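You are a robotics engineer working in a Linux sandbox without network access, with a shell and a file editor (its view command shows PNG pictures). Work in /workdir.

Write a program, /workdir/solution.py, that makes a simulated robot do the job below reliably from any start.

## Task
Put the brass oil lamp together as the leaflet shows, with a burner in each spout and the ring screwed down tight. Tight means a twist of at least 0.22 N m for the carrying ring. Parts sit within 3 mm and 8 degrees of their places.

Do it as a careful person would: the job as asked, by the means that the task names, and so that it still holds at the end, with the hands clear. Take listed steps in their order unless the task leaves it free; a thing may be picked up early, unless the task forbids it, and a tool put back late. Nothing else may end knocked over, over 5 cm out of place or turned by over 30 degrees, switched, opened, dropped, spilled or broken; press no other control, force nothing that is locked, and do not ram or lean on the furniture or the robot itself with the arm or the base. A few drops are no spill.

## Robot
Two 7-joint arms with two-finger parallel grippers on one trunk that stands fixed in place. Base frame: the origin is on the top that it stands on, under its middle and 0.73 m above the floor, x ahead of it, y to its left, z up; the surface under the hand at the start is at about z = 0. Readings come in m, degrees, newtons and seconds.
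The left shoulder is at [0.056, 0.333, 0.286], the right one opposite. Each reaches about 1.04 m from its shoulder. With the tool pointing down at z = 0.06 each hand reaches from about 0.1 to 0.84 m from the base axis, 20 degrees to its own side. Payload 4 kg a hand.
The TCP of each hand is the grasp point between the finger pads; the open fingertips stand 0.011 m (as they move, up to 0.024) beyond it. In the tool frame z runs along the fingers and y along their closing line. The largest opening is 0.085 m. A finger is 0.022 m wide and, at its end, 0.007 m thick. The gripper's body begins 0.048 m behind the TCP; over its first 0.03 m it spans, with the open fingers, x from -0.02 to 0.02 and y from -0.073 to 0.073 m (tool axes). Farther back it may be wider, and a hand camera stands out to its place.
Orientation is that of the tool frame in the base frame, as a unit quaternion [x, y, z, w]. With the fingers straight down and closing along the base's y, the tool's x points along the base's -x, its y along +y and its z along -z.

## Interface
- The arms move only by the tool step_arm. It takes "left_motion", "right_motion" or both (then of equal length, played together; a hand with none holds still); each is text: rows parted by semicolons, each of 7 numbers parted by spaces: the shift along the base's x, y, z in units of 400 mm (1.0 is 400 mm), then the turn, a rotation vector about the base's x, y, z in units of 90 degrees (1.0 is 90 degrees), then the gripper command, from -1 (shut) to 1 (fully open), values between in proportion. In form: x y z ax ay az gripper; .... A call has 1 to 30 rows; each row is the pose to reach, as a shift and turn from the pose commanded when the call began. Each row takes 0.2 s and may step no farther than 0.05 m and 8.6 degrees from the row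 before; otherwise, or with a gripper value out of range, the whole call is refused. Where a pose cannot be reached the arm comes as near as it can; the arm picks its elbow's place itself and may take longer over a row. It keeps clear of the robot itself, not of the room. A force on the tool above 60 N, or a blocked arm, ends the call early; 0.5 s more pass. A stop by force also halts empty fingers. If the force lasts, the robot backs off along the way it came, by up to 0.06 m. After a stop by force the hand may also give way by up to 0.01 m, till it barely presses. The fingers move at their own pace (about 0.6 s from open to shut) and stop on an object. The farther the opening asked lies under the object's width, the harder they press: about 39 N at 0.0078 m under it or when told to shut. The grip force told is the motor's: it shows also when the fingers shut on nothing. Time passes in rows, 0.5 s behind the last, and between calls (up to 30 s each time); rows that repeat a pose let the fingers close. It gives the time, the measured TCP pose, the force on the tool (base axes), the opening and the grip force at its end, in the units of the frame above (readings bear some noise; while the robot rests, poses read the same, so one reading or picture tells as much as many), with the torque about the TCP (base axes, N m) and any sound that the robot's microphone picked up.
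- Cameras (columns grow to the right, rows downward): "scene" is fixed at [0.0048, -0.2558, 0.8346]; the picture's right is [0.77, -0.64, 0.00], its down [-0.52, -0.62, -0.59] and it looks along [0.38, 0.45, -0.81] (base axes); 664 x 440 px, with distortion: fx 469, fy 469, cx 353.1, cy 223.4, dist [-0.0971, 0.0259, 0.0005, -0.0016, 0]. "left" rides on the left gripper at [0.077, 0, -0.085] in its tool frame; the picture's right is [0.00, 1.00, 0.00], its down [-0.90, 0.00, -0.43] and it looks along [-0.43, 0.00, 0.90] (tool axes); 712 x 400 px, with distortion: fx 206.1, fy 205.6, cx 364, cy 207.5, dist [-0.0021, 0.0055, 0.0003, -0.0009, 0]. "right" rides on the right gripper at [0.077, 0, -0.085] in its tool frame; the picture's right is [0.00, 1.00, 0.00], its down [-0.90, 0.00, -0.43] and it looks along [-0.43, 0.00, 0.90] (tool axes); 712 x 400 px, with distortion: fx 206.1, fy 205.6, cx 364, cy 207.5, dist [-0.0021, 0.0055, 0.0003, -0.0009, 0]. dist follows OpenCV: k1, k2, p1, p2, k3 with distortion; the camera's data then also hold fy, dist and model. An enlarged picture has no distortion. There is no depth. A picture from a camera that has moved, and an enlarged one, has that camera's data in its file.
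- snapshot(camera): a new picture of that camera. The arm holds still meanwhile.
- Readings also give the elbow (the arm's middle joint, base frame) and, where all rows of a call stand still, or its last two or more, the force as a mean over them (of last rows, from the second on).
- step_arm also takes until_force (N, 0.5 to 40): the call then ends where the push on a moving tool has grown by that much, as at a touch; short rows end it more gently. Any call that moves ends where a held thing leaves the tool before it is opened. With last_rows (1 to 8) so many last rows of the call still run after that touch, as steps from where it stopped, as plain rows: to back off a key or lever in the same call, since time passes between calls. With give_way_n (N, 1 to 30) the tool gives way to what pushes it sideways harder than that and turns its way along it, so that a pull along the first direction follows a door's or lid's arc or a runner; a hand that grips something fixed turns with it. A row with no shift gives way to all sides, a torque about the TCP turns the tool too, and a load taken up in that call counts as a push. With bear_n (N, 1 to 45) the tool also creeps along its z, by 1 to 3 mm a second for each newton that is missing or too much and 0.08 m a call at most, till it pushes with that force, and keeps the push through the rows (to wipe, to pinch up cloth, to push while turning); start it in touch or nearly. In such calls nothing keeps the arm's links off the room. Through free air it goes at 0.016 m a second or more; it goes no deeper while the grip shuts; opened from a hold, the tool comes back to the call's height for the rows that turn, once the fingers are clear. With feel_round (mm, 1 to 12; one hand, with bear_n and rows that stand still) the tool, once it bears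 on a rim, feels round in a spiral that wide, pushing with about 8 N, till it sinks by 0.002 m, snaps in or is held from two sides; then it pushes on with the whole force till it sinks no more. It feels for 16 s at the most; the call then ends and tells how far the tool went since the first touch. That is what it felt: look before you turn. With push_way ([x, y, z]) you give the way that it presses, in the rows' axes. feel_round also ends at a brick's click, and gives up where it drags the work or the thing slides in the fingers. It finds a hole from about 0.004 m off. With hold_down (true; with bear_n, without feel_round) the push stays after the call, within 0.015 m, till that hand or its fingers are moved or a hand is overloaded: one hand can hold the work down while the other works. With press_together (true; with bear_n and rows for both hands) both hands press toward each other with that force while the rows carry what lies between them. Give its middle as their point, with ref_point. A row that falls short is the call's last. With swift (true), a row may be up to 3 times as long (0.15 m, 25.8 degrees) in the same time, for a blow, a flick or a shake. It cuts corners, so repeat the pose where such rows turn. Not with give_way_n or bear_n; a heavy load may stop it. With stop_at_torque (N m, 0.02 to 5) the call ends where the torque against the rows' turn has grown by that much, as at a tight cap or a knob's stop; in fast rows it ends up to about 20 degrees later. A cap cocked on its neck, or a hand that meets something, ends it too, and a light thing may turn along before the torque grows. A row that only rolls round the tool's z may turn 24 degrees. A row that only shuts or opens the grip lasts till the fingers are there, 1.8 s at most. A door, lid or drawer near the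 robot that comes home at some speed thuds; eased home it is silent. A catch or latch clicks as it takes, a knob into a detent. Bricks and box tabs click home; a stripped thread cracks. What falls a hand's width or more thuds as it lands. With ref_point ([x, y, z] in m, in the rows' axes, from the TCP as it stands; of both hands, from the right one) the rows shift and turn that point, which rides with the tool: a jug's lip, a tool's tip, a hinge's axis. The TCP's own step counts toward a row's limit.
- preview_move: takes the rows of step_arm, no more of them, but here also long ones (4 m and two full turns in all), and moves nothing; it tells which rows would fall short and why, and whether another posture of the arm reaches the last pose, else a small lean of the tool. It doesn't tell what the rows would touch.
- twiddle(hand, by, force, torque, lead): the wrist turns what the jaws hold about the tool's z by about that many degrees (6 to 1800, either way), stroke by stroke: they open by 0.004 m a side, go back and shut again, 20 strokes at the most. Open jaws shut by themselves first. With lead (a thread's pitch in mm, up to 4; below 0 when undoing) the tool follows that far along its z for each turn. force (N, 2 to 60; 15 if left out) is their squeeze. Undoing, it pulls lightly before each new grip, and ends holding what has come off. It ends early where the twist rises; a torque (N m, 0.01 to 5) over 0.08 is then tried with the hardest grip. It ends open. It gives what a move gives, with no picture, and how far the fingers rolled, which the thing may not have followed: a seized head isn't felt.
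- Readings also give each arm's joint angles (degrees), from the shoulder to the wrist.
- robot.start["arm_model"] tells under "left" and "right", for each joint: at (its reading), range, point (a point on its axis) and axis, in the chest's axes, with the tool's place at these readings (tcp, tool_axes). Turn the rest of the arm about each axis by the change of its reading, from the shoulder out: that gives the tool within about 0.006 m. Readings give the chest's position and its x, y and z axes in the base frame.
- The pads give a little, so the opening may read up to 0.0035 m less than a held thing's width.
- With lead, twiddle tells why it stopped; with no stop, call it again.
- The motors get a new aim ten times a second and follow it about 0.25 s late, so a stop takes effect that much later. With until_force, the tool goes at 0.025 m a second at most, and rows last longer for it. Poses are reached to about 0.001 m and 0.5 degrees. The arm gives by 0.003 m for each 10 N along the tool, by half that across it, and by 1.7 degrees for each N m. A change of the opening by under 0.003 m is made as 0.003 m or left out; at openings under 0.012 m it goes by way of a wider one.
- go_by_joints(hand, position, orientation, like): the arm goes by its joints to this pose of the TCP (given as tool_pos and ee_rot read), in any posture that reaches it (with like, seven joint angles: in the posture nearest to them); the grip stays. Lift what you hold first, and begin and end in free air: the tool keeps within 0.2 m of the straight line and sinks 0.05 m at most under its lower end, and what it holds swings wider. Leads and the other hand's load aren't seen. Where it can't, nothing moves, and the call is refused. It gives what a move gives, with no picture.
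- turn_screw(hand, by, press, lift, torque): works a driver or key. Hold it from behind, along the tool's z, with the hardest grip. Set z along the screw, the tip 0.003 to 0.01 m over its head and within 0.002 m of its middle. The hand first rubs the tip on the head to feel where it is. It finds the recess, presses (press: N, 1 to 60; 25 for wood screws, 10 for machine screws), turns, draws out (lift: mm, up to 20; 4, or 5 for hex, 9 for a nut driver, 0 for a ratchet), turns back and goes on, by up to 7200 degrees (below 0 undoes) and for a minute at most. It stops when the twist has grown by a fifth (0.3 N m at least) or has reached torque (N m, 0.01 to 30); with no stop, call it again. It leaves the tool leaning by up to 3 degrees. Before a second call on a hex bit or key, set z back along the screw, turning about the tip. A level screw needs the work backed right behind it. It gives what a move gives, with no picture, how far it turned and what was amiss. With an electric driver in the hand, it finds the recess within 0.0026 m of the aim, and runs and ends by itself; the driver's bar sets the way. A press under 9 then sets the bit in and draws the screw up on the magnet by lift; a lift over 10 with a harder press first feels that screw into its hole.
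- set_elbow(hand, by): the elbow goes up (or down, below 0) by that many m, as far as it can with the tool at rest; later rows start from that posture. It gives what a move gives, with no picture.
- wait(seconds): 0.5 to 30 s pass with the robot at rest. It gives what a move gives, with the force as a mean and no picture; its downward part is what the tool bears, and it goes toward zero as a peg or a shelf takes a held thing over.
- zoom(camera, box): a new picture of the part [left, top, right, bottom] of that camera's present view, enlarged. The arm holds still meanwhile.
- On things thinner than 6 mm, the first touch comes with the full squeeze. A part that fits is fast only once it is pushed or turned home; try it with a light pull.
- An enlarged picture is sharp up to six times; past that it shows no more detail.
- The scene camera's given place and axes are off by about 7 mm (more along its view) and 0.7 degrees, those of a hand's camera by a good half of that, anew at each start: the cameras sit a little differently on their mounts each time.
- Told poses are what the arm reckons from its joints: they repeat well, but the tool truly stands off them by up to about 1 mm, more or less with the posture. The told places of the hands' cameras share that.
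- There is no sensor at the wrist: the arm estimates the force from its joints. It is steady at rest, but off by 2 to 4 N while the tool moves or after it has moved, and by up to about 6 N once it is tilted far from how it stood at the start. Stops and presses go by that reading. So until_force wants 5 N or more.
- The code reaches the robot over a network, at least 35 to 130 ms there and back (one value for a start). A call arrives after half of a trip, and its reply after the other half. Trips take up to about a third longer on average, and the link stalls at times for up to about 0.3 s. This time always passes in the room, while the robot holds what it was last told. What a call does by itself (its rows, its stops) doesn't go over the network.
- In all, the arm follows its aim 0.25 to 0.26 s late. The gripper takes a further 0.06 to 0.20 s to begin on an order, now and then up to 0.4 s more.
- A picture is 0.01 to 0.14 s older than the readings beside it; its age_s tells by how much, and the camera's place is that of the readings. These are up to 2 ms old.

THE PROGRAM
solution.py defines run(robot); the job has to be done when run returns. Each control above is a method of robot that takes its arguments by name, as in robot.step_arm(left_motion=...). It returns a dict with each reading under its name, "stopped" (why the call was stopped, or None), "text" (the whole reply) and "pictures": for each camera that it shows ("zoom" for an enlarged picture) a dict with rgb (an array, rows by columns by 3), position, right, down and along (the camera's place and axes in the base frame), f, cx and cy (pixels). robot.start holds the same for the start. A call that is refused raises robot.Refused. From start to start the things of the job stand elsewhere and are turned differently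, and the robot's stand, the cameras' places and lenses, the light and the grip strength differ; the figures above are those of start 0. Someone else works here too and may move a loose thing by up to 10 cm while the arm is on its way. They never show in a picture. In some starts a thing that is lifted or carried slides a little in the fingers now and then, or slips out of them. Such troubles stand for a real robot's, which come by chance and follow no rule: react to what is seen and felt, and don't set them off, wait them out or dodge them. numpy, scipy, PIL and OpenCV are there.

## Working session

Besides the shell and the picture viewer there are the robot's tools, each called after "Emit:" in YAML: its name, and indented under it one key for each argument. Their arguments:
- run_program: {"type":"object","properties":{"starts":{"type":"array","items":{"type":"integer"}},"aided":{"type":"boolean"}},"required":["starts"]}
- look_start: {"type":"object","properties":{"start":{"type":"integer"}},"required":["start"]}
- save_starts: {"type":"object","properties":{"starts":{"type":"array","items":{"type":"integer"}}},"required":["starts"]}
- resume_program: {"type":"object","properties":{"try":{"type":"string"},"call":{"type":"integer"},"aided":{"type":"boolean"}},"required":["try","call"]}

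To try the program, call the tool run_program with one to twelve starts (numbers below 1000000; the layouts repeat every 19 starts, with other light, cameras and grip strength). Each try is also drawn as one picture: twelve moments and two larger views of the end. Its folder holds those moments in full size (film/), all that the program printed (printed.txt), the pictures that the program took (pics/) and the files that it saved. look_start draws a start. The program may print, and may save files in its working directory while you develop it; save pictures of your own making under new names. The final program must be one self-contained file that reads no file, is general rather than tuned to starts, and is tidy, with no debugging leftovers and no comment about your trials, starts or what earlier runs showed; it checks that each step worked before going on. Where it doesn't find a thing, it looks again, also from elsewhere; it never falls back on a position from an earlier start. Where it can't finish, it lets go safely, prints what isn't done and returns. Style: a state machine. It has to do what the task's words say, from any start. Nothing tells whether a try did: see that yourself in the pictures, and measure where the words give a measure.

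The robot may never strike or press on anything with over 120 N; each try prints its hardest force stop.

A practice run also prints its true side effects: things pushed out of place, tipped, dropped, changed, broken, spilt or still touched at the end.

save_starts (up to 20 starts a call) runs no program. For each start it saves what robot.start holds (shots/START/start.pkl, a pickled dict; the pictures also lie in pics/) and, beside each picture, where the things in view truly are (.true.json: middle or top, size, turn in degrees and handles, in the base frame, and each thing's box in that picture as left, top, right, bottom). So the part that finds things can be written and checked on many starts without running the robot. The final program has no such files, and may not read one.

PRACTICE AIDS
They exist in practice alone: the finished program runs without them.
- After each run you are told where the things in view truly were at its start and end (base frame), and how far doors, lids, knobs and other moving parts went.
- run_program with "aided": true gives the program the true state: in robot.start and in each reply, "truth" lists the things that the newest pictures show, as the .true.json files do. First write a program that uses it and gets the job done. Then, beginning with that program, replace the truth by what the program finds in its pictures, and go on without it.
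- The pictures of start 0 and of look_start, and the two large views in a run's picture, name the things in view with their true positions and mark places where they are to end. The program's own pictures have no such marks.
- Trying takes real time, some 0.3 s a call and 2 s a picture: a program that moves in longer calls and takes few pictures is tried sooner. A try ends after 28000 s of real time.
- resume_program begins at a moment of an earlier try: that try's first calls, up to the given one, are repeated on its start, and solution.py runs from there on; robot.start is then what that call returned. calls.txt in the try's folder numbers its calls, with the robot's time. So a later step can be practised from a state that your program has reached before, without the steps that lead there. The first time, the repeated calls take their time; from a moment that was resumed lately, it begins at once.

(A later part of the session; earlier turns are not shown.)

Emit:
run_program:
  starts: [79,80,81,82,83,84,85,86]
  aided: true

```text
start 79: the program ran to its end; ended at 1230 s after 632 calls; force stops 0; side effects: none; picture: runs/048_start79/film.png
truly, at the start (base frame, m): lamp foot middle [0.337, 0.121, 0.111], turned -79.0 degrees; lamp font middle [0.249, 0.415, 0.025], turned -160.0 degrees; wick burner middle [0.335, -0.001, 0.008], turned -178.0 degrees; wick burner middle [0.171, -0.128, 0.017], turned -118.0 degrees; wick burner middle [0.213, 0.008, 0.008], turned 11.0 degrees; wick burner middle [0.29, -0.11, 0.023], turned -90.0 degrees; font dome middle [0.453, 0.447, 0.016], turned -154.0 degrees; shade holder middle [0.372, -0.147, 0.04], turned 59.0 degrees; carrying ring middle [0.283, -0.203, 0.017], turned -168.0 degrees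; lamp leaflet middle [0.556, 0.1, 0.133], turned -90.0 degrees; burner board middle [0.335, -0.11, 0.013], turned -90.0 degrees; pegged board middle [0.335, 0.31, 0.013], turned -90.0 degrees
truly, at the end (base frame, m): lamp foot middle [0.338, 0.122, 0.111], turned -80.0 degrees; lamp font middle [0.338, 0.122, 0.123], turned 53.0 degrees; wick burner middle [0.285, 0.162, 0.141], turned 39.0 degrees; wick burner middle [0.392, 0.083, 0.141], turned -2.0 degrees; wick burner middle [0.378, 0.175, 0.141], turned 99.0 degrees; wick burner middle [0.299, 0.07, 0.141], turned -100.0 degrees; font dome middle [0.338, 0.122, 0.166], turned -104.0 degrees; shade holder middle [0.338, 0.122, 0.21], turned 54.0 degrees; carrying ring middle [0.338, 0.122, 0.241], turned -9.0 degrees
end t=1230 mounted=8 tight=True troubles=['choose: the burner is not where it was', 'choose: no burner is to be seen']

start 80: the program ran to its end; ended at 1047 s after 553 calls; force stops 0; side effects: none; picture: runs/048_start80/film.png
truly, at the start (base frame, m): lamp foot middle [0.312, 0.102, 0.111], turned -128.0 degrees; lamp font middle [0.25, 0.383, 0.039], turned 117.0 degrees; wick burner middle [0.204, -0.022, 0.017], turned 11.0 degrees; wick burner middle [0.29, -0.058, 0.023], turned -90.0 degrees; wick burner middle [0.319, -0.256, 0.017], turned -53.0 degrees; font dome middle [0.42, 0.31, 0.036], turned -90.0 degrees; shade holder middle [0.417, -0.231, 0.021], turned -6.0 degrees; carrying ring middle [0.285, -0.178, 0.024], turned 151.0 degrees; burner board middle [0.335, -0.11, 0.013], turned -90.0 degrees; lamp leaflet middle [0.556, 0.1, 0.133], turned -90.0 degrees; pegged board middle [0.335, 0.31, 0.013], turned -90.0 degrees
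truly, at the end (base frame, m): lamp foot middle [0.312, 0.103, 0.111], turned -129.0 degrees; lamp font middle [0.312, 0.103, 0.123], turned -1.0 degrees; wick burner middle [0.311, 0.037, 0.141], turned 35.0 degrees; wick burner middle [0.378, 0.102, 0.141], turned -127.0 degrees; wick burner middle [0.313, 0.169, 0.141], turned -63.0 degrees; wick burner middle [0.246, 0.104, 0.141], turned -27.0 degrees; font dome middle [0.312, 0.102, 0.166], turned -146.0 degrees; shade holder middle [0.312, 0.103, 0.21], turned 89.0 degrees; carrying ring middle [0.312, 0.103, 0.241], turned -20.0 degrees
end t=1046 mounted=8 tight=True troubles=[]

start 81: the program ran to its end; ended at 1107 s after 564 calls; force stops 0; side effects: none; picture: runs/048_start81/film.png
truly, at the start (base frame, m): lamp foot middle [0.32, 0.096, 0.111], turned 17.0 degrees; lamp font middle [0.248, 0.384, 0.039], turned 106.0 degrees; wick burner middle [0.201, -0.048, 0.017], turned 178.0 degrees; wick burner middle [0.125, -0.111, 0.017], turned 176.0 degrees; wick burner middle [0.298, -0.022, 0.017], turned 92.0 degrees; wick burner middle [0.29, -0.11, 0.023], turned -90.0 degrees; font dome middle [0.387, 0.368, 0.036], turned -32.0 degrees; shade holder middle [0.363, -0.183, 0.04], turned -107.0 degrees; carrying ring middle [0.284, -0.218, 0.008], turned -73.0 degrees; lamp leaflet middle [0.556, 0.1, 0.133], turned -90.0 degrees; pegged board middle [0.335, 0.31, 0.013], turned -90.0 degrees; burner board middle [0.335, -0.11, 0.013], turned -90.0 degrees
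truly, at the end (base frame, m): lamp foot middle [0.321, 0.095, 0.111], turned 16.0 degrees; lamp font middle [0.322, 0.095, 0.123], turned 0.0 degrees; wick burner middle [0.388, 0.096, 0.141], turned 172.0 degrees; wick burner middle [0.256, 0.094, 0.141], turned 85.0 degrees; wick burner middle [0.321, 0.162, 0.141], turned 116.0 degrees; wick burner middle [0.322, 0.029, 0.141], turned -96.0 degrees; font dome middle [0.321, 0.095, 0.166], turned -100.0 degrees; shade holder middle [0.321, 0.095, 0.21], turned -90.0 degrees; carrying ring middle [0.321, 0.095, 0.241], turned 65.0 degrees
end t=1107 mounted=8 tight=True troubles=[]

start 82: the program ran to its end; ended at 1222 s after 594 calls; force stops 0; side effects: none; picture: runs/048_start82/film.png
truly, at the start (base frame, m): lamp foot middle [0.378, 0.158, 0.111], turned 112.0 degrees; lamp font middle [0.368, 0.395, 0.039], turned -166.0 degrees; wick burner middle [0.28, 0.028, 0.017], turned 25.0 degrees; wick burner middle [0.224, -0.098, 0.017], turned -157.0 degrees; wick burner middle [0.336, 0.051, 0.008], turned 177.0 degrees; wick burner middle [0.34, -0.06, 0.023], turned -90.0 degrees; font dome middle [0.529, 0.427, 0.028], turned 58.0 degrees; shade holder middle [0.322, -0.177, 0.024], turned -178.0 degrees; carrying ring middle [0.389, -0.062, 0.024], turned -154.0 degrees; burner board middle [0.385, -0.06, 0.013], turned -90.0 degrees; pegged board middle [0.385, 0.36, 0.013], turned -90.0 degrees; lamp leaflet middle [0.606, 0.15, 0.133], turned -90.0 degrees
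truly, at the end (base frame, m): lamp foot middle [0.379, 0.161, 0.111], turned 110.0 degrees; lamp font middle [0.379, 0.161, 0.123], turned 178.0 degrees; wick burner middle [0.377, 0.095, 0.141], turned 40.0 degrees; wick burner middle [0.445, 0.159, 0.141], turned -88.0 degrees; wick burner middle [0.381, 0.226, 0.141], turned 47.0 degrees; wick burner middle [0.313, 0.164, 0.141], turned -87.0 degrees; font dome middle [0.379, 0.162, 0.166], turned 15.0 degrees; shade holder middle [0.379, 0.161, 0.21], turned 87.0 degrees; carrying ring middle [0.379, 0.161, 0.241], turned 167.0 degrees
end t=1222 mounted=8 tight=True troubles=[]

start 83: the program ran to its end; ended at 1136 s after 593 calls; force stops 0; side effects: none; picture: runs/048_start83/film.png
truly, at the start (base frame, m): lamp foot middle [0.36, -0.168, 0.111], turned -168.0 degrees; lamp font middle [0.271, 0.069, 0.039], turned -7.0 degrees; wick burner middle [0.285, -0.308, 0.023], turned -90.0 degrees; wick burner middle [0.136, -0.363, 0.017], turned -3.0 degrees; wick burner middle [0.379, -0.272, 0.017], turned 32.0 degrees; wick burner middle [0.308, -0.497, 0.017], turned 72.0 degrees; font dome middle [0.565, 0.145, 0.016], turned -71.0 degrees; shade holder middle [0.429, -0.432, 0.04], turned 138.0 degrees; carrying ring middle [0.309, -0.375, 0.024], turned -88.0 degrees; lamp leaflet middle [0.606, -0.15, 0.133], turned -90.0 degrees; pegged board middle [0.385, 0.06, 0.013], turned -90.0 degrees; burner board middle [0.385, -0.36, 0.013], turned -90.0 degrees
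truly, at the end (base frame, m): lamp foot middle [0.361, -0.168, 0.111], turned -168.0 degrees; lamp font middle [0.361, -0.167, 0.123], turned -22.0 degrees; wick burner middle [0.335, -0.228, 0.141], turned -107.0 degrees; wick burner middle [0.385, -0.106, 0.141], turned -21.0 degrees; wick burner middle [0.422, -0.192, 0.141], turned 34.0 degrees; wick burner middle [0.3, -0.142, 0.141], turned 179.0 degrees; font dome middle [0.361, -0.167, 0.166], turned 127.0 degrees; shade holder middle [0.361, -0.168, 0.21], turned -112.0 degrees; carrying ring middle [0.361, -0.168, 0.241], turned -45.0 degrees
end t=1136 mounted=8 tight=True troubles=[]

start 84: the program ran to its end; ended at 1111 s after 580 calls; force stops 0; side effects: none; picture: runs/048_start84/film.png
truly, at the start (base frame, m): lamp foot middle [0.379, -0.13, 0.111], turned 112.0 degrees; lamp font middle [0.296, 0.099, 0.039], turned -127.0 degrees; wick burner middle [0.285, -0.308, 0.023], turned -90.0 degrees; wick burner middle [0.173, -0.368, 0.017], turned 58.0 degrees; wick burner middle [0.281, -0.259, 0.008], turned 1.0 degrees; wick burner middle [0.343, -0.524, 0.017], turned 140.0 degrees; font dome middle [0.502, 0.118, 0.036], turned -119.0 degrees; shade holder middle [0.486, -0.472, 0.022], turned -133.0 degrees; carrying ring middle [0.309, -0.364, 0.024], turned 111.0 degrees; lamp leaflet middle [0.606, -0.15, 0.133], turned -90.0 degrees; pegged board middle [0.385, 0.06, 0.013], turned -90.0 degrees; burner board middle [0.385, -0.36, 0.013], turned -90.0 degrees
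truly, at the end (base frame, m): lamp foot middle [0.38, -0.129, 0.111], turned 112.0 degrees; lamp font middle [0.379, -0.129, 0.123], turned -82.0 degrees; wick burner middle [0.314, -0.138, 0.141], turned -86.0 degrees; wick burner middle [0.388, -0.195, 0.141], turned -20.0 degrees; wick burner middle [0.444, -0.121, 0.141], turned 91.0 degrees; wick burner middle [0.371, -0.064, 0.141], turned -150.0 degrees; font dome middle [0.379, -0.129, 0.166], turned -158.0 degrees; shade holder middle [0.38, -0.129, 0.21], turned 7.0 degrees; carrying ring middle [0.38, -0.129, 0.241], turned -31.0 degrees
end t=1110 mounted=8 tight=True troubles=[]

start 85: the program ran to its end; ended at 1369 s after 716 calls; force stops 0; side effects: none; picture: runs/048_start85/film.png
truly, at the start (base frame, m): lamp foot middle [0.319, 0.1, 0.111], turned -60.0 degrees; lamp font middle [0.269, 0.377, 0.039], turned 125.0 degrees; wick burner middle [0.231, -0.058, 0.023], turned -90.0 degrees; wick burner middle [0.15, -0.06, 0.017], turned -65.0 degrees; wick burner middle [0.312, 0.018, 0.008], turned -14.0 degrees; wick burner middle [0.321, -0.255, 0.017], turned 173.0 degrees; font dome middle [0.416, 0.31, 0.036], turned -90.0 degrees; shade holder middle [0.418, -0.205, 0.031], turned 38.0 degrees; carrying ring middle [0.374, -0.105, 0.024], turned -151.0 degrees; lamp leaflet middle [0.552, 0.1, 0.133], turned -90.0 degrees; pegged board middle [0.33, 0.31, 0.013], turned -90.0 degrees; burner board middle [0.331, -0.11, 0.013], turned -90.0 degrees
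truly, at the end (base frame, m): lamp foot middle [0.319, 0.101, 0.111], turned -60.0 degrees; lamp font middle [0.319, 0.101, 0.123], turned 23.0 degrees; wick burner middle [0.38, 0.126, 0.141], turned -114.0 degrees; wick burner middle [0.258, 0.075, 0.141], turned -57.0 degrees; wick burner middle [0.345, 0.04, 0.141], turned -112.0 degrees; wick burner middle [0.293, 0.162, 0.141], turned -134.0 degrees; font dome middle [0.32, 0.1, 0.166], turned -123.0 degrees; shade holder middle [0.32, 0.101, 0.21], turned 113.0 degrees; carrying ring middle [0.319, 0.101, 0.241], turned -12.0 degrees
end t=1369 mounted=8 tight=True troubles=['pick: the burner is not where it was', 'pick: a part slipped out of the right hand', 'aim: a part slipped out of the left hand']

start 86: the program ran to its end; ended at 1155 s after 601 calls; force stops 0; side effects: none; picture: runs/048_start86/film.png
truly, at the start (base frame, m): lamp foot middle [0.405, -0.082, 0.111], turned -88.0 degrees; lamp font middle [0.322, 0.132, 0.039], turned -32.0 degrees; wick burner middle [0.285, -0.208, 0.023], turned -90.0 degrees; wick burner middle [0.18, -0.307, 0.017], turned 128.0 degrees; wick burner middle [0.235, -0.185, 0.008], turned -89.0 degrees; wick burner middle [0.34, -0.26, 0.023], turned -90.0 degrees; font dome middle [0.521, 0.257, 0.028], turned -180.0 degrees; shade holder middle [0.445, -0.26, 0.04], turned -90.0 degrees; carrying ring middle [0.361, -0.349, 0.015], turned -106.0 degrees; lamp leaflet middle [0.606, -0.05, 0.133], turned -90.0 degrees; burner board middle [0.385, -0.26, 0.013], turned -90.0 degrees; pegged board middle [0.385, 0.16, 0.013], turned -90.0 degrees
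truly, at the end (base frame, m): lamp foot middle [0.406, -0.081, 0.111], turned -88.0 degrees; lamp font middle [0.406, -0.081, 0.123], turned 7.0 degrees; wick burner middle [0.471, -0.072, 0.141], turned -98.0 degrees; wick burner middle [0.341, -0.089, 0.141], turned -86.0 degrees; wick burner middle [0.398, -0.016, 0.141], turned -15.0 degrees; wick burner middle [0.414, -0.146, 0.141], turned -101.0 degrees; font dome middle [0.406, -0.081, 0.166], turned 98.0 degrees; shade holder middle [0.406, -0.082, 0.21], turned -84.0 degrees; carrying ring middle [0.406, -0.081, 0.241], turned -37.0 degrees
end t=1155 mounted=8 tight=True troubles=[]
```

```bash
cd /workdir; cp -r src src_048; grep -H JOLT runs/048_*/log.txt; for d in runs/048_*; do echo $d; grep "regrip" $d/log.txt | awk '{print $(NF-1), $NF}' | tr '\n' ';' | cut -c1-250; echo; grep "rise" $d/log.txt | tail -7 | awk '{print $NF}' | tr '\n' ' '; grep turned $d/log.txt | tail -1; done; cat /tmp/s.py
```

```text
runs/048_start79/log.txt: 425.9  510 229       JOLT 2 INSERT slide/lower/feed
runs/048_start79/log.txt: 431.4  512 230       JOLT 2 RELEASE set_opening/let_go/release
runs/048_start79/log.txt: 512.6  610 275       JOLT 2 INSERT slide/lower/feed
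runs/048_start81/log.txt: 488.3  580 265       JOLT 2 INSERT slide/lower/feed
runs/048_start82/log.txt: 555.0  661 279       JOLT 2 INSERT slide/lower/feed
runs/048_start82/log.txt: 956.5 1178 475       JOLT 2 SCREW turn_ring/screw/run
runs/048_start79
4.3 0.0081;3.1 0.0081;2.9 0.0081;1.6 0.0081;3.5 0.0081;5.2 0.0081;6.1 0.0081;3.3 0.0081;5.8 0.0077;3.6 0.0077;

0.01] 0.11] 0.11] ] 0.26] 0.42] 0.51] 1199.7 1720 618    turned 3  total 1457 z 267.2 wrist 68 [-3.1 -6.6 18.2] [0.29 0.08 0.7 ] 0.0081
runs/048_start80
34.9 0.0075;35.0 0.0081;35.7 0.0075;20.9 0.0075;34.3 0.0075;35.4 0.0075;35.0 0.0075;35.8 0.0081;21.4 0.0075;36.3 0.0075;21.2 0.0075;

] 0.24] 0.26] 0.29] 0.32] 0.42] ] 1023.2 1514 540    turned 3  total 1468 z 274.8 wrist 78 [ 0.  -1.1 18.7] [-0.02  0.34  0.59] 0.0084
runs/048_start81
33.3 0.0078;34.3 0.0078;33.8 0.0078;33.5 0.0081;34.2 0.0078;34.5 0.0081;34.4 0.0081;20.9 0.0078;20.6 0.0078;

0.27] 0.34] ] 0.31] 0.29] 0.35] 0.44] 1071.4 1435 547    turned 3  total 1466 z 275.5 wrist 69 [ 0.1  1.6 17.9] [0.21 0.34 0.52] 0.0081
runs/048_start82
3.2 0.0076;5.5 0.0076;3.2 0.008;6.3 0.008;3.3 0.008;3.4 0.0076;2.6 0.008;5.4 0.008;4.3 0.008;4.4 0.008;5.6 0.008;

0.09] ] 0.26] 0.26] 0.31] 0.4] 0.35] 1183.9 1682 577    turned 3  total 1463 z 268.5 wrist 71 [-6.2 -0.6 16.1] [-0.02 -0.18  0.3 ] 0.0087
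runs/048_start83
29.4 0.0077;30.9 0.0077;28.5 0.0077;30.1 0.0077;29.2 0.0077;29.1 0.0077;29.1 0.0077;29.6 0.0077;21.4 0.0077;

0.11] 0.27] 0.22] 0.24] ] 0.44] 0.45] 1100.1 1569 581    turned 3  total 1463 z 273.2 wrist 75 [-4.3 -0.9 16.2] [-0.07 -0.02  0.5 ] 0.0081
runs/048_start84
31.6 0.0077;31.9 0.0079;31.2 0.0077;31.7 0.0077;31.5 0.0079;31.8 0.0077;18.9 0.0077;32.0 0.0077;18.8 0.0079;31.7 0.0079;

0.21] 0.21] 0.24] 0.23] 0.29] 0.36] 0.52] 1078.2 1544 566    turned 3  total 1457 z 275.3 wrist 65 [-4.1 -2.2 15. ] [0.   0.43 0.44] 0.0079
runs/048_start85
35.5 0.008;34.5 0.008;21.7 0.008;34.5 0.008;34.8 0.0076;34.6 0.0076;33.7 0.0076;34.0 0.008;34.8 0.008;

0.14] 0.22] 0.21] 0.19] 0.29] 0.44] 0.47] 1340.3 1801 705    turned 3  total 1460 z 274.9 wrist 71 [-1.2 -0.8 17. ] [-0.36  0.06  0.43] 0.008
runs/048_start86
17.3 0.0081;17.0 0.0081;17.1 0.0081;23.8 0.0075;17.2 0.0081;23.6 0.0075;23.8 0.0081;23.3 0.0075;23.7 0.0081;23.7 0.0081;24.1 0.0075;

0.27] 0.33] 0.45] 0.05] 0.09] 0.38] 0.62] 1122.1 1605 585    turned 3  total 1465 z 268.8 wrist 76 [-4.8 -1.6 14.1] [-0.35 -0.42  0.72] 0.0087
import re,glob,numpy as np
rows=[]
for f in sorted(glob.glob('runs/03[789]_*/log.txt')+glob.glob('runs/04[0235]_*/log.txt')):
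    L=open(f).read().split('\n'); cur=None
    for i,l in enumerate(L):
        m=re.search(r'plan (burner|font|dome|shade holder|ring) (True|False)',l)
        if m: cur=m.groups()
        if '== RELEASE' in l and cur==('burner','True'):
            k=max(j for j in range(i) if ' lower ' in L[j])
            m=re.search(r'-> (\S+) \[([^\]]*)\] \[([^\]]*)\]',L[k]); h=float(m.group(1)); F=np.array(m.group(3).split(),float)
            nxt=next(x for x in L[i+1:] if '== ' in x)
            yaws=[int(x.split()[-1]) for x in L[:i] if 'on lamp? font' in x][-1:]+[int(x.split()[-1]) for x in L[i:] if 'on lamp? font' in x][:1]
            rows.append((h,f[5:16],'RECOVER' in nxt,(yaws[-1]-yaws[0]+45)%90-45,np.array(m.group(2).split(),float)))
h=np.array([r[0] for r in rows]);print(len(h),np.histogram(h,[-5,-2,-1,0,1,2,3,4,5,8]))
for r in sorted(rows,key=lambda r:-r[0]):
    if r[0]>3 or r[2] or abs(r[3])>2: print(r)
import collections
D=collections.defaultdict(list)
for r in rows: D[r[1][:3]].append(r[0])
for k,v in D.items(): print(k,len(v),np.round(np.percentile(v,[0,10,25,50,75,90,100]),1))
```

```bash
cd /workdir; for s in 79 82 86; do echo == $s; grep "shut" runs/048_start$s/log.txt | awk '{print $5,$6}' | tr '\n' ';'; echo; grep -A200 "gauge" runs/048_start$s/log.txt | grep "regrip\|turned" | head -24 | cut -c1-150; done; sed -i "s#runs/04\[0235\]_#runs/04[02358]_#" /tmp/s.py; python3 /tmp/s.py | tail -9
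```

```text
== 79
0.0499 20.1;0.0152 20.9;0.0152 20.2;0.0155 20.6;0.0152 21.0;0.022 20.7;0.0248 20.9;0.044 21.1;0.0077 20.7;
 949.9 1118 501    turned 70  total 70 z 272.8 wrist -45 [-4.2 -6.3 12.2] [-0.28  0.2   0.11] 0.0077
 960.1 1140 505    regrip [ 2.  -1.7 -1.3] 4.3 0.0081
 963.1 1149 506    turned 58  total 128 z 262.4 wrist 7 [ 0.6 -1.5  0.6] [0.2  0.21 0.06] 0.0081
 972.0 1178 509    turned 3  total 131 z 262.1 wrist 10 [-2.1 -5.2 19.2] [-0.15  0.14  0.28] 0.0081
 972.9 1181 510    turned 3  total 134 z 262.0 wrist 13 [-1.5 -5.2 19. ] [-0.15  0.34  0.15] 0.0081
 973.9 1183 511    turned 3  total 137 z 262.0 wrist 16 [-2.9 -5.2 19.1] [-0.01  0.02  0.16] 0.0081
 974.8 1186 512    turned 3  total 140 z 262.0 wrist 18 [-1.4 -4.7 18.1] [0.08 0.2  0.1 ] 0.0081
 975.8 1188 513    turned 3  total 143 z 262.0 wrist 21 [-2.5 -5.6 19.2] [0.05 0.08 0.16] 0.0081
 976.7 1191 514    turned 3  total 146 z 262.0 wrist 24 [-2.6 -5.6 18.4] [0.07 0.22 0.12] 0.0081
 977.7 1194 515    turned 3  total 149 z 261.9 wrist 26 [-1.8 -6.4 18.5] [0.11 0.19 0.22] 0.0081
 978.6 1196 516    turned 3  total 152 z 261.9 wrist 29 [-2.5 -6.2 18.3] [0.11 0.12 0.1 ] 0.0081
 979.6 1199 517    turned 3  total 155 z 261.9 wrist 32 [-1.7 -6.  18. ] [0.12 0.12 0.2 ] 0.0081
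 991.6 1209 522    regrip [-0.1  1.1 -0.5] 3.1 0.0081
 998.7 1228 523    turned 200  total 355 z 261.3 wrist 49 [-5.7 -1.8 11.3] [0.11 0.25 0.11] 0.0081
1014.5 1253 528    regrip [-0.5  1.6 -0.2] 2.9 0.0081
1020.9 1275 529    turned 200  total 555 z 260.7 wrist 66 [-3.9 -1.7 10.7] [0.21 0.25 0.06] 0.0081
1032.5 1286 534    regrip [ 0.9  0.9 -1. ] 1.6 0.0081
1038.9 1307 535    turned 200  total 755 z 259.9 wrist 84 [-2.4 -0.2 11. ] [0.2  0.16 0.04] 0.0081
1050.5 1319 540    regrip [-0.4 -1.8 -0.5] 3.5 0.0081
1058.8 1349 541    turned 200  total 954 z 259.4 wrist 102 [-2.7 -5.5 13.7] [0.21 0.14 0.12] 0.0081
1070.4 1361 546    regrip [ 0.1 -2.3 -0.3] 5.2 0.0081
1073.5 1372 547    turned 58  total 1012 z 259.4 wrist -9 [-0.1 -0.1  1.2] [0.03 0.08 0.08] 0.0081
1082.5 1406 550    turned 3  total 1015 z 259.0 wrist -6 [-1.6 -5.8 17.4] [-0.02  0.15  0.13] 0.0081
1083.5 1409 551    turned 3  total 1018 z 259.0 wrist -3 [-2.9 -6.3 17.7] [ 0.15 -0.06  0.07] 0.0081
== 82
0.05 21.1;0.0152 21.6;0.0152 20.8;0.0156 21.0;0.0156 21.0;0.0156 21.0;0.0239 20.7;0.0249 20.6;0.0441 20.6;0.0441 21.3;0.008 20.5;
 922.4 1100 464    turned 70  total 70 z 279.5 wrist -53 [-6.5 -5.4 10.9] [ 0.17 -0.14 -0.13] 0.0076
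 933.0 1121 468    regrip [-1.7 -0.9 -0.4] 3.2 0.0076
 939.7 1140 469    turned 184  total 254 z 261.3 wrist 115 [-4.1 -7.5 10.1] [ 0.06 -0.01 -0.07] 0.008
 956.5 1164 474    regrip [-2.8 -0.6 -0.7] 5.5 0.0076
 962.3 1178 475    turned 179  total 433 z 260.9 wrist 115 [-4.2 -7.  12.7] [-0.11  0.13 -0.1 ] 0.008
 974.4 1189 480    regrip [-3.2 -1.4 -0.4] 3.2 0.008
 984.2 1212 481    turned 178  total 612 z 259.9 wrist 114 [-5.3 -5.5 12.5] [-0.1  -0.05 -0.02] 0.008
1000.8 1233 486    regrip [-1.9 -3.6 -0.8] 6.3 0.008
1007.8 1253 487    turned 180  total 792 z 259.1 wrist 114 [-5.5 -5.3 12.5] [-0.24 -0.22 -0.03] 0.008
1019.7 1265 492    regrip [-3.2 -2.2  0.4] 3.3 0.008
1021.0 1269 493    turned 14  total 806 z 272.3 wrist -36 [-0.4 -0.1  0.4] [-0.08 -0.07 -0.08] 0.0076
1029.9 1300 496    turned 3  total 809 z 261.5 wrist -34 [-3.3 -3.4 20.1] [-0.13  0.07 -0.08] 0.008
1030.9 1304 497    turned 3  total 812 z 261.3 wrist -31 [-4.1 -3.9 20.7] [-0.14 -0.11 -0.03] 0.008
1031.9 1308 498    turned 3  total 815 z 261.2 wrist -28 [-3.6 -5.1 20.8] [0.15 0.02 0.03] 0.008
1033.1 1313 499    turned 3  total 818 z 261.0 wrist -25 [-4.2 -4.7 19.7] [ 0.09 -0.21 -0.01] 0.008
1034.1 1318 500    turned 3  total 821 z 261.0 wrist -23 [-3.9 -4.8 18.8] [-0.08 -0.15 -0.02] 0.008
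1035.0 1322 501    turned 3  total 824 z 260.7 wrist -20 [-4.8 -4.9 19.3] [ 0.01 -0.28 -0.06] 0.008
1036.0 1326 502    turned 3  total 827 z 260.7 wrist -17 [-3.9 -4.4 18.6] [ 0.02 -0.1  -0.02] 0.008
1037.0 1329 503    turned 3  total 830 z 260.5 wrist -14 [-3.5 -3.9 18.6] [ 0.1   0.08 -0.01] 0.008
1038.0 1334 504    turned 3  total 833 z 260.4 wrist -12 [-3.  -3.9 19.4] [-0.14  0.08 -0.08] 0.008
1047.9 1356 508    regrip [-3.  -0.7 -0.2] 3.4 0.0076
1055.9 1385 509    turned 142  total 974 z 258.4 wrist 117 [-6.7 -4.7 12. ] [-0.05 -0.11  0.  ] 0.008
1072.0 1410 514    regrip [-2.1 -0.8 -0.6] 2.6 0.008
1073.2 1415 515    turned 11  total 985 z 270.2 wrist -38 [-1.6 -1.3 -0.5] [ 0.13 -0.09 -0.11] 0.0076
== 86
0.0501 28.6;0.0153 28.7;0.0153 28.4;0.0156 28.9;0.0153 28.7;0.0225 28.8;0.0249 29.2;0.0627 29.0;0.0441 29.2;0.0075 28.9;
 909.1 1101 471    turned 70  total 70 z 273.7 wrist -42 [-7.2 -3.6 10.6] [-0.18 -0.03  0.11] 0.0075
 915.5 1113 475    regrip [-1.3 -0.1 -1.5] 17.3 0.0081
 921.1 1132 476    turned 172  total 242 z 275.3 wrist 115 [-6.3 -4.2 11.8] [-0.28 -0.17  0.03] 0.0075
 933.2 1146 481    regrip [-3.7 -0.2 -0.1] 17.0 0.0081
 941.0 1169 482    turned 181  total 422 z 274.3 wrist 114 [-6.9 -2.9 11.5] [-0.13 -0.28  0.1 ] 0.0075
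 953.0 1182 487    regrip [-0.3  0.4 -2.4] 17.1 0.0081
 955.0 1187 488    turned 26  total 448 z 274.4 wrist -28 [-1.7 -0.1  0. ] [ 0.01 -0.34 -0.06] 0.0075
 959.1 1199 491    turned 3  total 451 z 274.2 wrist -25 [-4.7 -2.8 17.5] [-0.37 -0.06 -0.05] 0.0075
 960.1 1202 492    turned 3  total 454 z 274.1 wrist -22 [-4.5 -3.9 17.6] [-0.15 -0.23  0.21] 0.0075
 961.1 1205 493    turned 3  total 457 z 274.0 wrist -20 [-4.6 -4.9 18.9] [-0.22 -0.27  0.12] 0.0075
 962.1 1208 494    turned 3  total 460 z 273.9 wrist -17 [-4.4 -3.8 18.3] [-0.21 -0.11 -0.04] 0.0075
 963.0 1212 495    turned 3  total 463 z 274.1 wrist -14 [-4.7 -3.5 16.5] [-0.21 -0.32 -0.03] 0.0075
 964.0 1215 496    turned 3  total 466 z 274.0 wrist -12 [-3.2 -2.3 17.4] [-0.5  -0.11  0.04] 0.0075
 965.0 1219 497    turned 3  total 469 z 273.9 wrist -9 [-5.  -3.8 17.2] [-0.14 -0.27  0.18] 0.0075
 966.0 1223 498    turned 3  total 472 z 273.8 wrist -6 [-5.9 -3.2 17. ] [-0.11 -0.31  0.02] 0.0075
 967.0 1226 499    turned 3  total 475 z 273.8 wrist -3 [-6.  -4.2 17.7] [-0.08 -0.51  0.11] 0.0075
 972.9 1235 503    regrip [-1.5  0.1 -0.7] 23.8 0.0075
 977.5 1251 504    turned 135  total 610 z 277.0 wrist 120 [-4.7  0.7 13.5] [-0.33 -0.23 -0.07] 0.0075
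 990.6 1269 509    regrip [-0.2  0.9 -3.2] 17.2 0.0081
 997.2 1292 510    turned 177  total 787 z 272.6 wrist 116 [-6.4 -1.1 12. ] [-0.26 -0.25 -0.11] 0.0075
1009.9 1308 515    regrip [-1.9 -0.3 -0.7] 23.6 0.0075
1015.7 1332 516    turned 180  total 967 z 275.2 wrist 117 [-2.   0.7  9.8] [ 0.03 -0.38  0.1 ] 0.0075
1027.5 1346 521    regrip [-1.6  0.9 -1.4] 23.8 0.0081
1029.0 1352 522    turned 16  total 983 z 276.0 wrist -37 [-0.7 -0.8 -0.9] [-0.09 -0.11  0.05] 0.0081
(-0.3, '045_start78', True, 0, array([-0.04,  0.11]))
037 32 [-1.6 -1.3 -1.1 -0.8 -0.2  0.1  0.7]
038 32 [-3.3 -1.8 -1.3 -0.8 -0.4  0.1  0.6]
039 33 [-1.6 -1.2 -0.9 -0.4  0.1  0.8  1.1]
040 33 [-2.2 -1.6 -1.3 -0.3  0.1  0.5  1.6]
042 33 [-2.  -1.4 -1.1 -0.7  0.   0.2  1.1]
043 32 [-1.8 -1.7 -0.5  0.7  3.8  4.2  5.5]
045 43 [-1.6 -1.4 -0.8  0.2  2.4  4.1  5.1]
048 32 [-1.5 -1.2 -1.  -0.6 -0.2  0.2  5.9]
```

```bash
cd /workdir; python3 /tmp/s.py | grep 048; tail -32 runs/048_start86/log.txt | cut -c1-150 | grep -v "rise" | head -20; tail -32 runs/048_start86/log.txt | grep rise | cut -c18-
```

```text
(5.9, '048_start85', False, 0, array([ 0.65, -0.67]))
(3.2, '048_start79', False, 0, array([0.27, 0.85]))
048 32 [-1.5 -1.2 -1.  -0.6 -0.2  0.2  5.9]
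1115.0 1586 578    turned 3  total 1445 z 269.5 wrist 57 [-5.3  0.1 15.3] [-0.29 -0.07  0.37] 0.0081
1115.9 1589 579    turned 3  total 1448 z 269.4 wrist 60 [-5.6 -0.7 12.3] [-0.3  -0.08  0.37] 0.0081
1116.9 1591 580    turned 3  total 1451 z 269.3 wrist 62 [-5.1 -0.1 12.3] [-0.41 -0.17  0.43] 0.0081
1117.9 1594 581    turned 3  total 1454 z 269.2 wrist 65 [-6.   0.1 13.2] [-0.4  -0.29  0.55] 0.0081
1119.2 1597 582    turned 3  total 1456 z 269.1 wrist 68 [-5.5  0.4 12.6] [-0.31 -0.21  0.15] 0.0081
1120.2 1600 583    turned 3  total 1459 z 269.0 wrist 70 [-5.5 -0.6 13.1] [-0.34 -0.24  0.19] 0.0084
1121.2 1602 584    turned 3  total 1462 z 268.9 wrist 73 [-4.1 -1.5 13.5] [-0.08 -0.02  0.48] 0.0084
1122.1 1605 585    turned 3  total 1465 z 268.8 wrist 76 [-4.8 -1.6 14.1] [-0.35 -0.42  0.72] 0.0087
1126.5 1609 587 == CHECK
1128.8 1611 588   travel right 4 0 0.0 [ 15.  37.   1.  58. -24.  92. -74.] miss 1 None
1132.3 1614 592   travel right 5 1 0.0 [-14.  15.   7. 110. -44.  79. -51.] miss 2 None
1143.2 1622 597   travel right 39 1 0.7 [ 58.  28. -41.  97.  50.  97.  39.] miss 2 None
1143.2 1623 598    refit foot 0.87 0.94 [1.24 1.03 1.37] 0.1 deg
1143.2 1623 598       lamp [1.24 1.03 1.37] 0.0 deg
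1143.2 1624 598    on lamp? font 0.94 0.96 [405.55 -80.56 101.22] -83
1143.2 1624 598    on lamp? burner 0.87 0.91 [ 413.74 -146.22  124.79] -83
1143.2 1624 598    on lamp? burner 0.84 0.85 [470.65 -71.83 124.71] 7
1143.2 1624 598    on lamp? burner 0.82 0.87 [396.75 -15.29 124.84] 97
1143.2 1624 598    on lamp? burner 0.84 0.92 [340.07 -89.09 124.46] -173
1143.2 1624 598    on lamp? dome 0.78 0.97 [405.77 -81.17 146.57] -1
     rise [0.12 0.27]
     rise [0.27 0.27]
     rise [0.27 0.33]
     rise [0.33 0.45]
     rise [0.45 0.05]
     rise [0.05 0.09]
     rise [0.09 0.38]
     rise [0.38 0.62]
```

```bash
cd /workdir; grep -n -B14 -A8 -- "-> 5.9" runs/048_start85/log.txt | cut -c1-170; cat src/m5_grips.py
```

```text
203- 475.8  576 261   travel right 33 8 0.0 [ 53.  30.   6. 110. -17.  43. 149.] miss 1 None
204- 475.8  577 262    refit burner 0.84 0.94 [-0.08 -0.15  0.02] 3.6 deg
205- 477.9  580 264    refit burner 0.94 0.94 [ 0.02 -0.07  0.04] 2.6 deg
206- 481.4  582 266    at grip [-0.43  0.08  0.41] mm [ 0.12  0.08 -0.16] deg [ 1.5  0.4 -1.2]
207- 482.8  583 267    shut 0.0153 41.8 [ 1.5  0.6 -1.6] [-0.44  0.18  0.41] mm [ 0.12  0.08 -0.16] deg
208- 485.2  587 269    in hand burner 0.96 [ 0.25 -0.08  0.28] mm [-0.01 -0.2   0.09] deg 0.0153
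209- 485.2  587 269 == AIM
210- 485.2  587 269    seat cost 2.2 [345.04  37.63 125.67]
211- 497.4  603 273   travel right 42 3 1.4 [ 23.  55.  21. 114. -81. 101. -10.] miss 2 None
212- 504.8  614 279    refit font 0.95 0.89 [ 0.21  1.33 -0.28] 0.1 deg
213- 504.8  614 279       lamp [ 0.16  1.33 -0.2 ] -0.0 deg
214- 504.8  617 280    in hand burner 0.85 [ 0.17 -0.05  0.29] mm [-0.01 -0.65  0.07] deg 0.0148
215- 504.8  617 280 == INSERT
216- 514.8  627 284    stopped: touch [353.61  18.82 160.55] [ 0.2 -2.4  0.2] 0.0148
217: 514.8  627 284    lower -6.0 -> 5.9 [ 0.65 -0.67] [ 0.2 -2.4  0.2] [-0.35  0.13 -0.44]
218- 514.8  627 284 == RELEASE
219- 522.1  633 287   travel right 11 0 0.4 [ 48.  38.  27.  59. -41.  89. -84.] miss 7 None
220- 524.8  635 289   travel right 6 0 0.0 [ 63.   3.  26. 107. -28.  69. -87.] miss 2 None
221- 536.8  642 292   travel right 50 0 0.0 [ 66.   5. -15. 105.  14.  47. 152.] miss 1 None
222- 536.8  643 293    refit foot 0.98 0.97 [-0.62 -1.64 -0.25] 0.2 deg
223- 536.8  643 293       lamp [-0.62 -1.64 -0.25] 0.0 deg
224- 536.8  644 293    on lamp? font 0.95 0.97 [318.8   99.44 100.95] -157
225- 536.8  644 293    on lamp? burner 0.88 0.88 [257.84  73.75 125.02] -157


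# ---------------------------------------------------------------- choosing a grip

PLAY = 7 * MM
RELEASE = 5 * MM
STAND_OFF = 0.07
LIFT = {FONT: 0.035, BURNER: 0.021, DOME: 0.035, SHADE: 0.035, RING: 0.035}
SLIDE = 9 * MM


@dataclass
class Hold:
    """A stretch of a part that the pads can squeeze (mm): its ends, the closing direction and the width.

    With straight, the fingers have to come along the part's axis.
    """
    start: tuple
    end: tuple
    across: tuple
    width: float
    cost: float = 0.0
    straight: bool = False

    @property
    def middle(self):
        return np.add(self.start, self.end) * MM / 2

    def grips(self, tilt, flip, depth, side):
        """Tool poses in the part's frame, with the stretch's middle that deep between the pads and that far aside."""
        across = unit(np.array(self.across, float))
        down = np.array([1.0, 0.0, 0.0]) if across[2] else -UP
        frame = pose(self.middle, np.c_[np.cross(across, down), across, down])
        grips = frame @ turns("y", tilt) @ turns("z", 180 * flip)
        grips[:, :3, 3] += side[:, None] * grips[:, :3, 0] + (depth[:, None] - fingertip(self.width * MM)) * grips[:, :3, 2]
        return grips

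    def covered(self, grips):
        """Share of the stretch that lies well between the pads."""
        points = (np.linspace(self.start, self.end, 9) * MM - grips[:, None, :3, 3]) @ grips[:, :3, :3]
        depth = fingertip(self.width * MM) - points[..., 2]
        return ramp(np.minimum(np.minimum(depth, 0.037 - depth), 0.011 - np.abs(points[..., 0])), 0, 4 * MM).mean(1)


HOLDS = {
    FONT: [Hold((0, 0, 14), (0, 0, 31), (1, 1, 0), 52)],
    BURNER: [Hold((0, 0, 15), (0, 0, 26), (0, 1, 0), 16), Hold((0, 0, 17), (0, 0, 17), (0, 0, 1), 34, 3)],
    DOME: [Hold((0, 0, 20), (0, 0, 33), (0, 1, 0), 24), Hold((-6, 0, 20), (6, 0, 20), (0, 0, 1), 40, 3)],
    SHADE: [Hold((0, 0, 4), (0, 0, 24), (0, 1, 0), 26), Hold((63.6, 0, 27), (63.6, 0, 43), (1, 0, 0), 2, 2),
            Hold((0, -8, 12), (0, 8, 12), (0, 0, 1), 24, 3)],
    RING: [Hold((0, -4, 42), (0, 4, 42), (1, 0, 0), 44), Hold((0, -4, 32), (0, 4, 32), (0, 0, 1), 64, 3),
           Hold((0, 0, 6), (0, 0, 19), (1, 0, 0), 19, 3), Hold((0, 0, 46), (0, 0, 63), (0, 1, 0), 8, 3)],
}
SCREW_HOLD = Hold((0, 0, 46), (0, 0, 63), (0, 1, 0), 8, straight=True)


def spins(angles, folds):
    """Turns about z by the nearest angles at which a thing with so many folds repeats."""
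    return turns("z", np.round(angles * folds / 360) * 360 / folds if folds else angles)


@dataclass
class Seat:
    """Where a part is to go.  entry: how far above that it first meets its guide.

    folds: at how many turns about the vertical it may sit (0: at any).  hover: how far above the entry it is aimed.
    """
    pose: np.ndarray
    entry: float = 0.0
    folds: int = 0
    hover: float = 0.025

    def spun(self, angles):
        return pose(self.pose[:3, 3]) @ spins(angles, self.folds) @ pose(axes=self.pose[:3, :3])


@dataclass
class Plan:
    """How to move a part: by which hand, from where and to where.

    grip and pinch are the tool's pose and the spot where the pads bear, in the part's frame.
    width is the part's there, and play the room on either side as the fingers come.
    """
    cost: float
    hand: str
    width: float
    play: float
    grip: np.ndarray
    pinch: np.ndarray
    origin: np.ndarray
    seat: Seat


def wary_balls(width, rough, caution):
    """The gripper, swollen the more the farther from its tips.  With rough, only its outermost corners."""
    width = min(width, WIDEST)
    balls = gripper_balls(width).copy()
    balls[:, 3] += 0.05 * caution * (fingertip(width) - balls[:, 2])
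    if not rough:
        return balls
    ways = unit(np.array([(x, y, z) for x in (-1, 1) for y in (-1, 1) for z in (-1, 0.5, 1.2, 5)]))
    tips = (balls[:, 3] < 2 * MM) & (np.abs(balls[:, 0]) > 9 * MM)
    return balls[np.union1d((ways @ balls[:, :3].T + balls[:, 3]).argmax(1), np.flatnonzero(tips))]


def gap(tools, width, bodies, rough=False, caution=1.0):
    """How near the gripper comes to anything at this opening."""
    return clearance(tools, wary_balls(width, rough, caution), bodies, 6 * MM)


def gap_at_seat(tools, width, seat, bodies):
    """The same on the way down to a seat and, opened, on the way back."""
    rises = [*np.arange(seat.entry + seat.hover, 0, -0.022), 0]
    return np.min([gap(tools @ pose((0, 0, -back)), width + 2 * RELEASE, bodies) for back in (0, 0.025, 0.06)]
                  + [gap(pose(UP * rise) @ tools, width, bodies) for rise in rises], axis=0)


def gap_cost(gaps):
    return 5 * ramp(gaps, 4.5 * MM, 0) ** 2 + 30 * np.sqrt(np.maximum(1 - gaps / MM, 0))


class GripSearch:
    """Random search for a grip by one hold that suits both the part's present place and its seat.

    A candidate is a row of tilt, flip, depth, side, the spin at the part and the spin at the seat.
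    caution scales the margins that the gripper keeps on its way to the part.
    """

    def __init__(self, part, hold, seat, others, arms, caution):
        self.part, self.hold, self.seat, self.arms, self.caution = part, hold, seat, arms, caution
        self.width, self.play = hold.width * MM, PLAY * caution
        self.others = [body for body in others if body is not part]

    def poses(self, rows):
        """The grips before and after their spin, and the part at its seat."""
        bare = self.hold.grips(*rows[:, :4].T)
        return bare, spins(rows[:, 4], self.part.model.folds) @ bare, self.seat.spun(rows[:, 5])

    def gaps(self, picks, places, rough):
        """How near the gripper comes to anything, at the part and at the seat."""
        shut, wide = self.width, self.width + 2 * self.play
        checks = [(picks, wide, self.others), (picks, shut, self.others), (picks, shut + 2 * min(RELEASE, self.play), [self.part])]
        if not rough:
            checks += [(picks @ pose((0, 0, -back)), wide, [*self.others, self.part]) for back in (0.025, 0.06)]
            checks += [(pose(UP * rise) @ picks, shut, self.others) for rise in LIFT[self.part.model] * np.array([0.5, 1])]
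        at_seat = gap(places, shut, self.others, rough) if rough else gap_at_seat(places, shut, self.seat, self.others)
        return np.array([np.min([gap(*check, rough, self.caution) for check in checks], axis=0), at_seat])

    def costs(self, rows, rough):
        """Cost of each candidate for each hand.  A good grip would still hold if the part slid down a little."""
        bare, grips, seats = self.poses(rows)
        ends = np.array([self.part.pose @ grips, seats @ grips])
        leans, covered = np.degrees(np.arccos(np.clip(-ends[:, :, 2, 2], -1, 1))), self.hold.covered(bare)
        bare[:, :3, 3] += SLIDE * np.einsum("nij,nj->ni", bare[:, :3, :3], ends[1, :, 2, :3])
        reserve, gaps = self.hold.covered(bare), self.gaps(*ends, rough)
        costs = (self.hold.cost + 12 * (1 - covered) ** 2 + 60 * ramp(covered, 0.4, 0) + 2 * (1 - reserve) + (rows[:, 3] / 0.011) ** 2
                 + 1.5 * ramp(-ends[1, :, 2, 0], 0.3, 0.9) + (np.square(leans / 60) + 30 * ramp(leans, 86, 110)).sum(0)
                 + gap_cost(gaps).sum(0))
        if rough:
            return costs[None]
        return np.array([costs + (arm.reluctance(ends) + np.minimum(strain_along(hand, ends[:, :, None]).min(-1), 30)).sum(0)
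                         for hand, arm in self.arms.items()])

    def evolve(self, rows, keeps, rough, rng):
        """Keeps the best of several kinds and varies them, a few times over; gives rows and costs, the best first."""
        steps = [0, 0, 3 * MM, 0, 25, 50] if self.hold.straight else [10, 0, 3 * MM, 3 * MM, 25, 50]
        costs = self.costs(rows, rough).min(0)
        for keep, spread in zip(keeps, np.geomspace(1, 0.3, len(keeps))):
            kinds = np.c_[rows[:, 0] // 45, rows[:, 1], rows[:, 4:] % 360 // 90]
            order = varied_best(-costs, kinds, 4)[:keep]
            young = np.repeat(rows[order], 6, axis=0)
            young += rng.normal(size=young.shape) * (rng.random(young.shape) < 0.5) * spread * steps
            rows, costs = np.concatenate([rows[order], young]), np.r_[costs[order], self.costs(young, rough).min(0)]
        order = varied_best(-costs, np.c_[rows[:, 1], rows[:, [0, 4, 5]] % 360 // (15, 45, 45)], 4)
        return rows[order], costs[order]

    def best(self, limit, rng):
        """The best plan, if it costs less than the limit."""
        rows = rng.uniform([-180, 0, 0, -0.01, 0, 0], [180, 2, 0.02, 0.01, 360, 360], (4000, 6))
        rows[:, 1] //= 1
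        rows[:, [0, 3]] *= not self.hold.straight
        rows, costs = self.evolve(rows, (200, 200, 200, 200, 200), True, rng)
        if costs[0] > limit + 3:
            return None
        rows, costs = self.evolve(rows[:200], (24, 18, 12, 8, 5), False, rng)
        _, (grip,), (seat,) = self.poses(rows[:1])
        hand = HANDS[self.costs(rows[:1], False).argmin()]
        log("   grip", self.part.model.name, self.hold.width, "cost %.1f" % costs[0], hand, "gap", self.gaps((self.part.pose @ grip)[None], (seat @ grip)[None], False).ravel() * 1e3, np.round(rows[0] * [1, 1, 1e3, 1e3, 1, 1]), "cover %.2f" % self.hold.covered(self.poses(rows[:1])[0])[0])
        pinch = carry(spins(rows[:1, 4], self.part.model.folds)[0], self.hold.middle)
        plan = Plan(costs[0], hand, self.width, self.play, grip, pinch, self.part.pose, replace(self.seat, pose=seat))
        return plan if plan.cost < limit else None


def plan_move(part, holds, seats, others, arms, limit, caution, rng):
    """A cheap way to bring the part to one of the seats, or None if all cost more than the limit."""
    best = None
    for hold in holds:
        for seat in seats:
            if best is None or best.cost > hold.cost + 9:
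                best = GripSearch(part, hold, seat, others, arms, caution).best(best.cost if best else limit, rng) or best
    return best


def ranked_seats(arm, seats, others, wrist=None):
    """The seats, each at a few spins that suit the part as it is held, with their costs; the best first.

    wrist: the angle that the last joint should be near.
    """
    options = []
    for rank, seat in enumerate(seats):
        angles = np.arange(0, 360, 360 / (seat.folds or 48))
        poses = seat.spun(angles)
        tools = poses @ inverse(arm.held.pose)
        strain = strain_along(arm.hand, np.stack([pose(UP * (seat.entry + 0.03)) @ tools, tools], 1))
        joints = postures(arm.hand, tools)[0]
        if wrist is not None:
            strain = strain + np.abs(joints[..., 6] * JOINT_SIGNS[arm.hand][6] - wrist) / 15
        costs = (strain + np.abs(joints - arm.reading("joint angles"))[..., 3:].sum(-1) / 120).min(1) + 0.4 * rank
        costs += gap_cost(gap_at_seat(tools, max(arm.held_width, 0), seat, others) + MM)
        options += [(replace(seat, pose=poses[k]), costs[k]) for k in varied_best(-costs, angles[:, None] // 45, 30)[:3]]
    return sorted(options, key=lambda option: option[1])
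```

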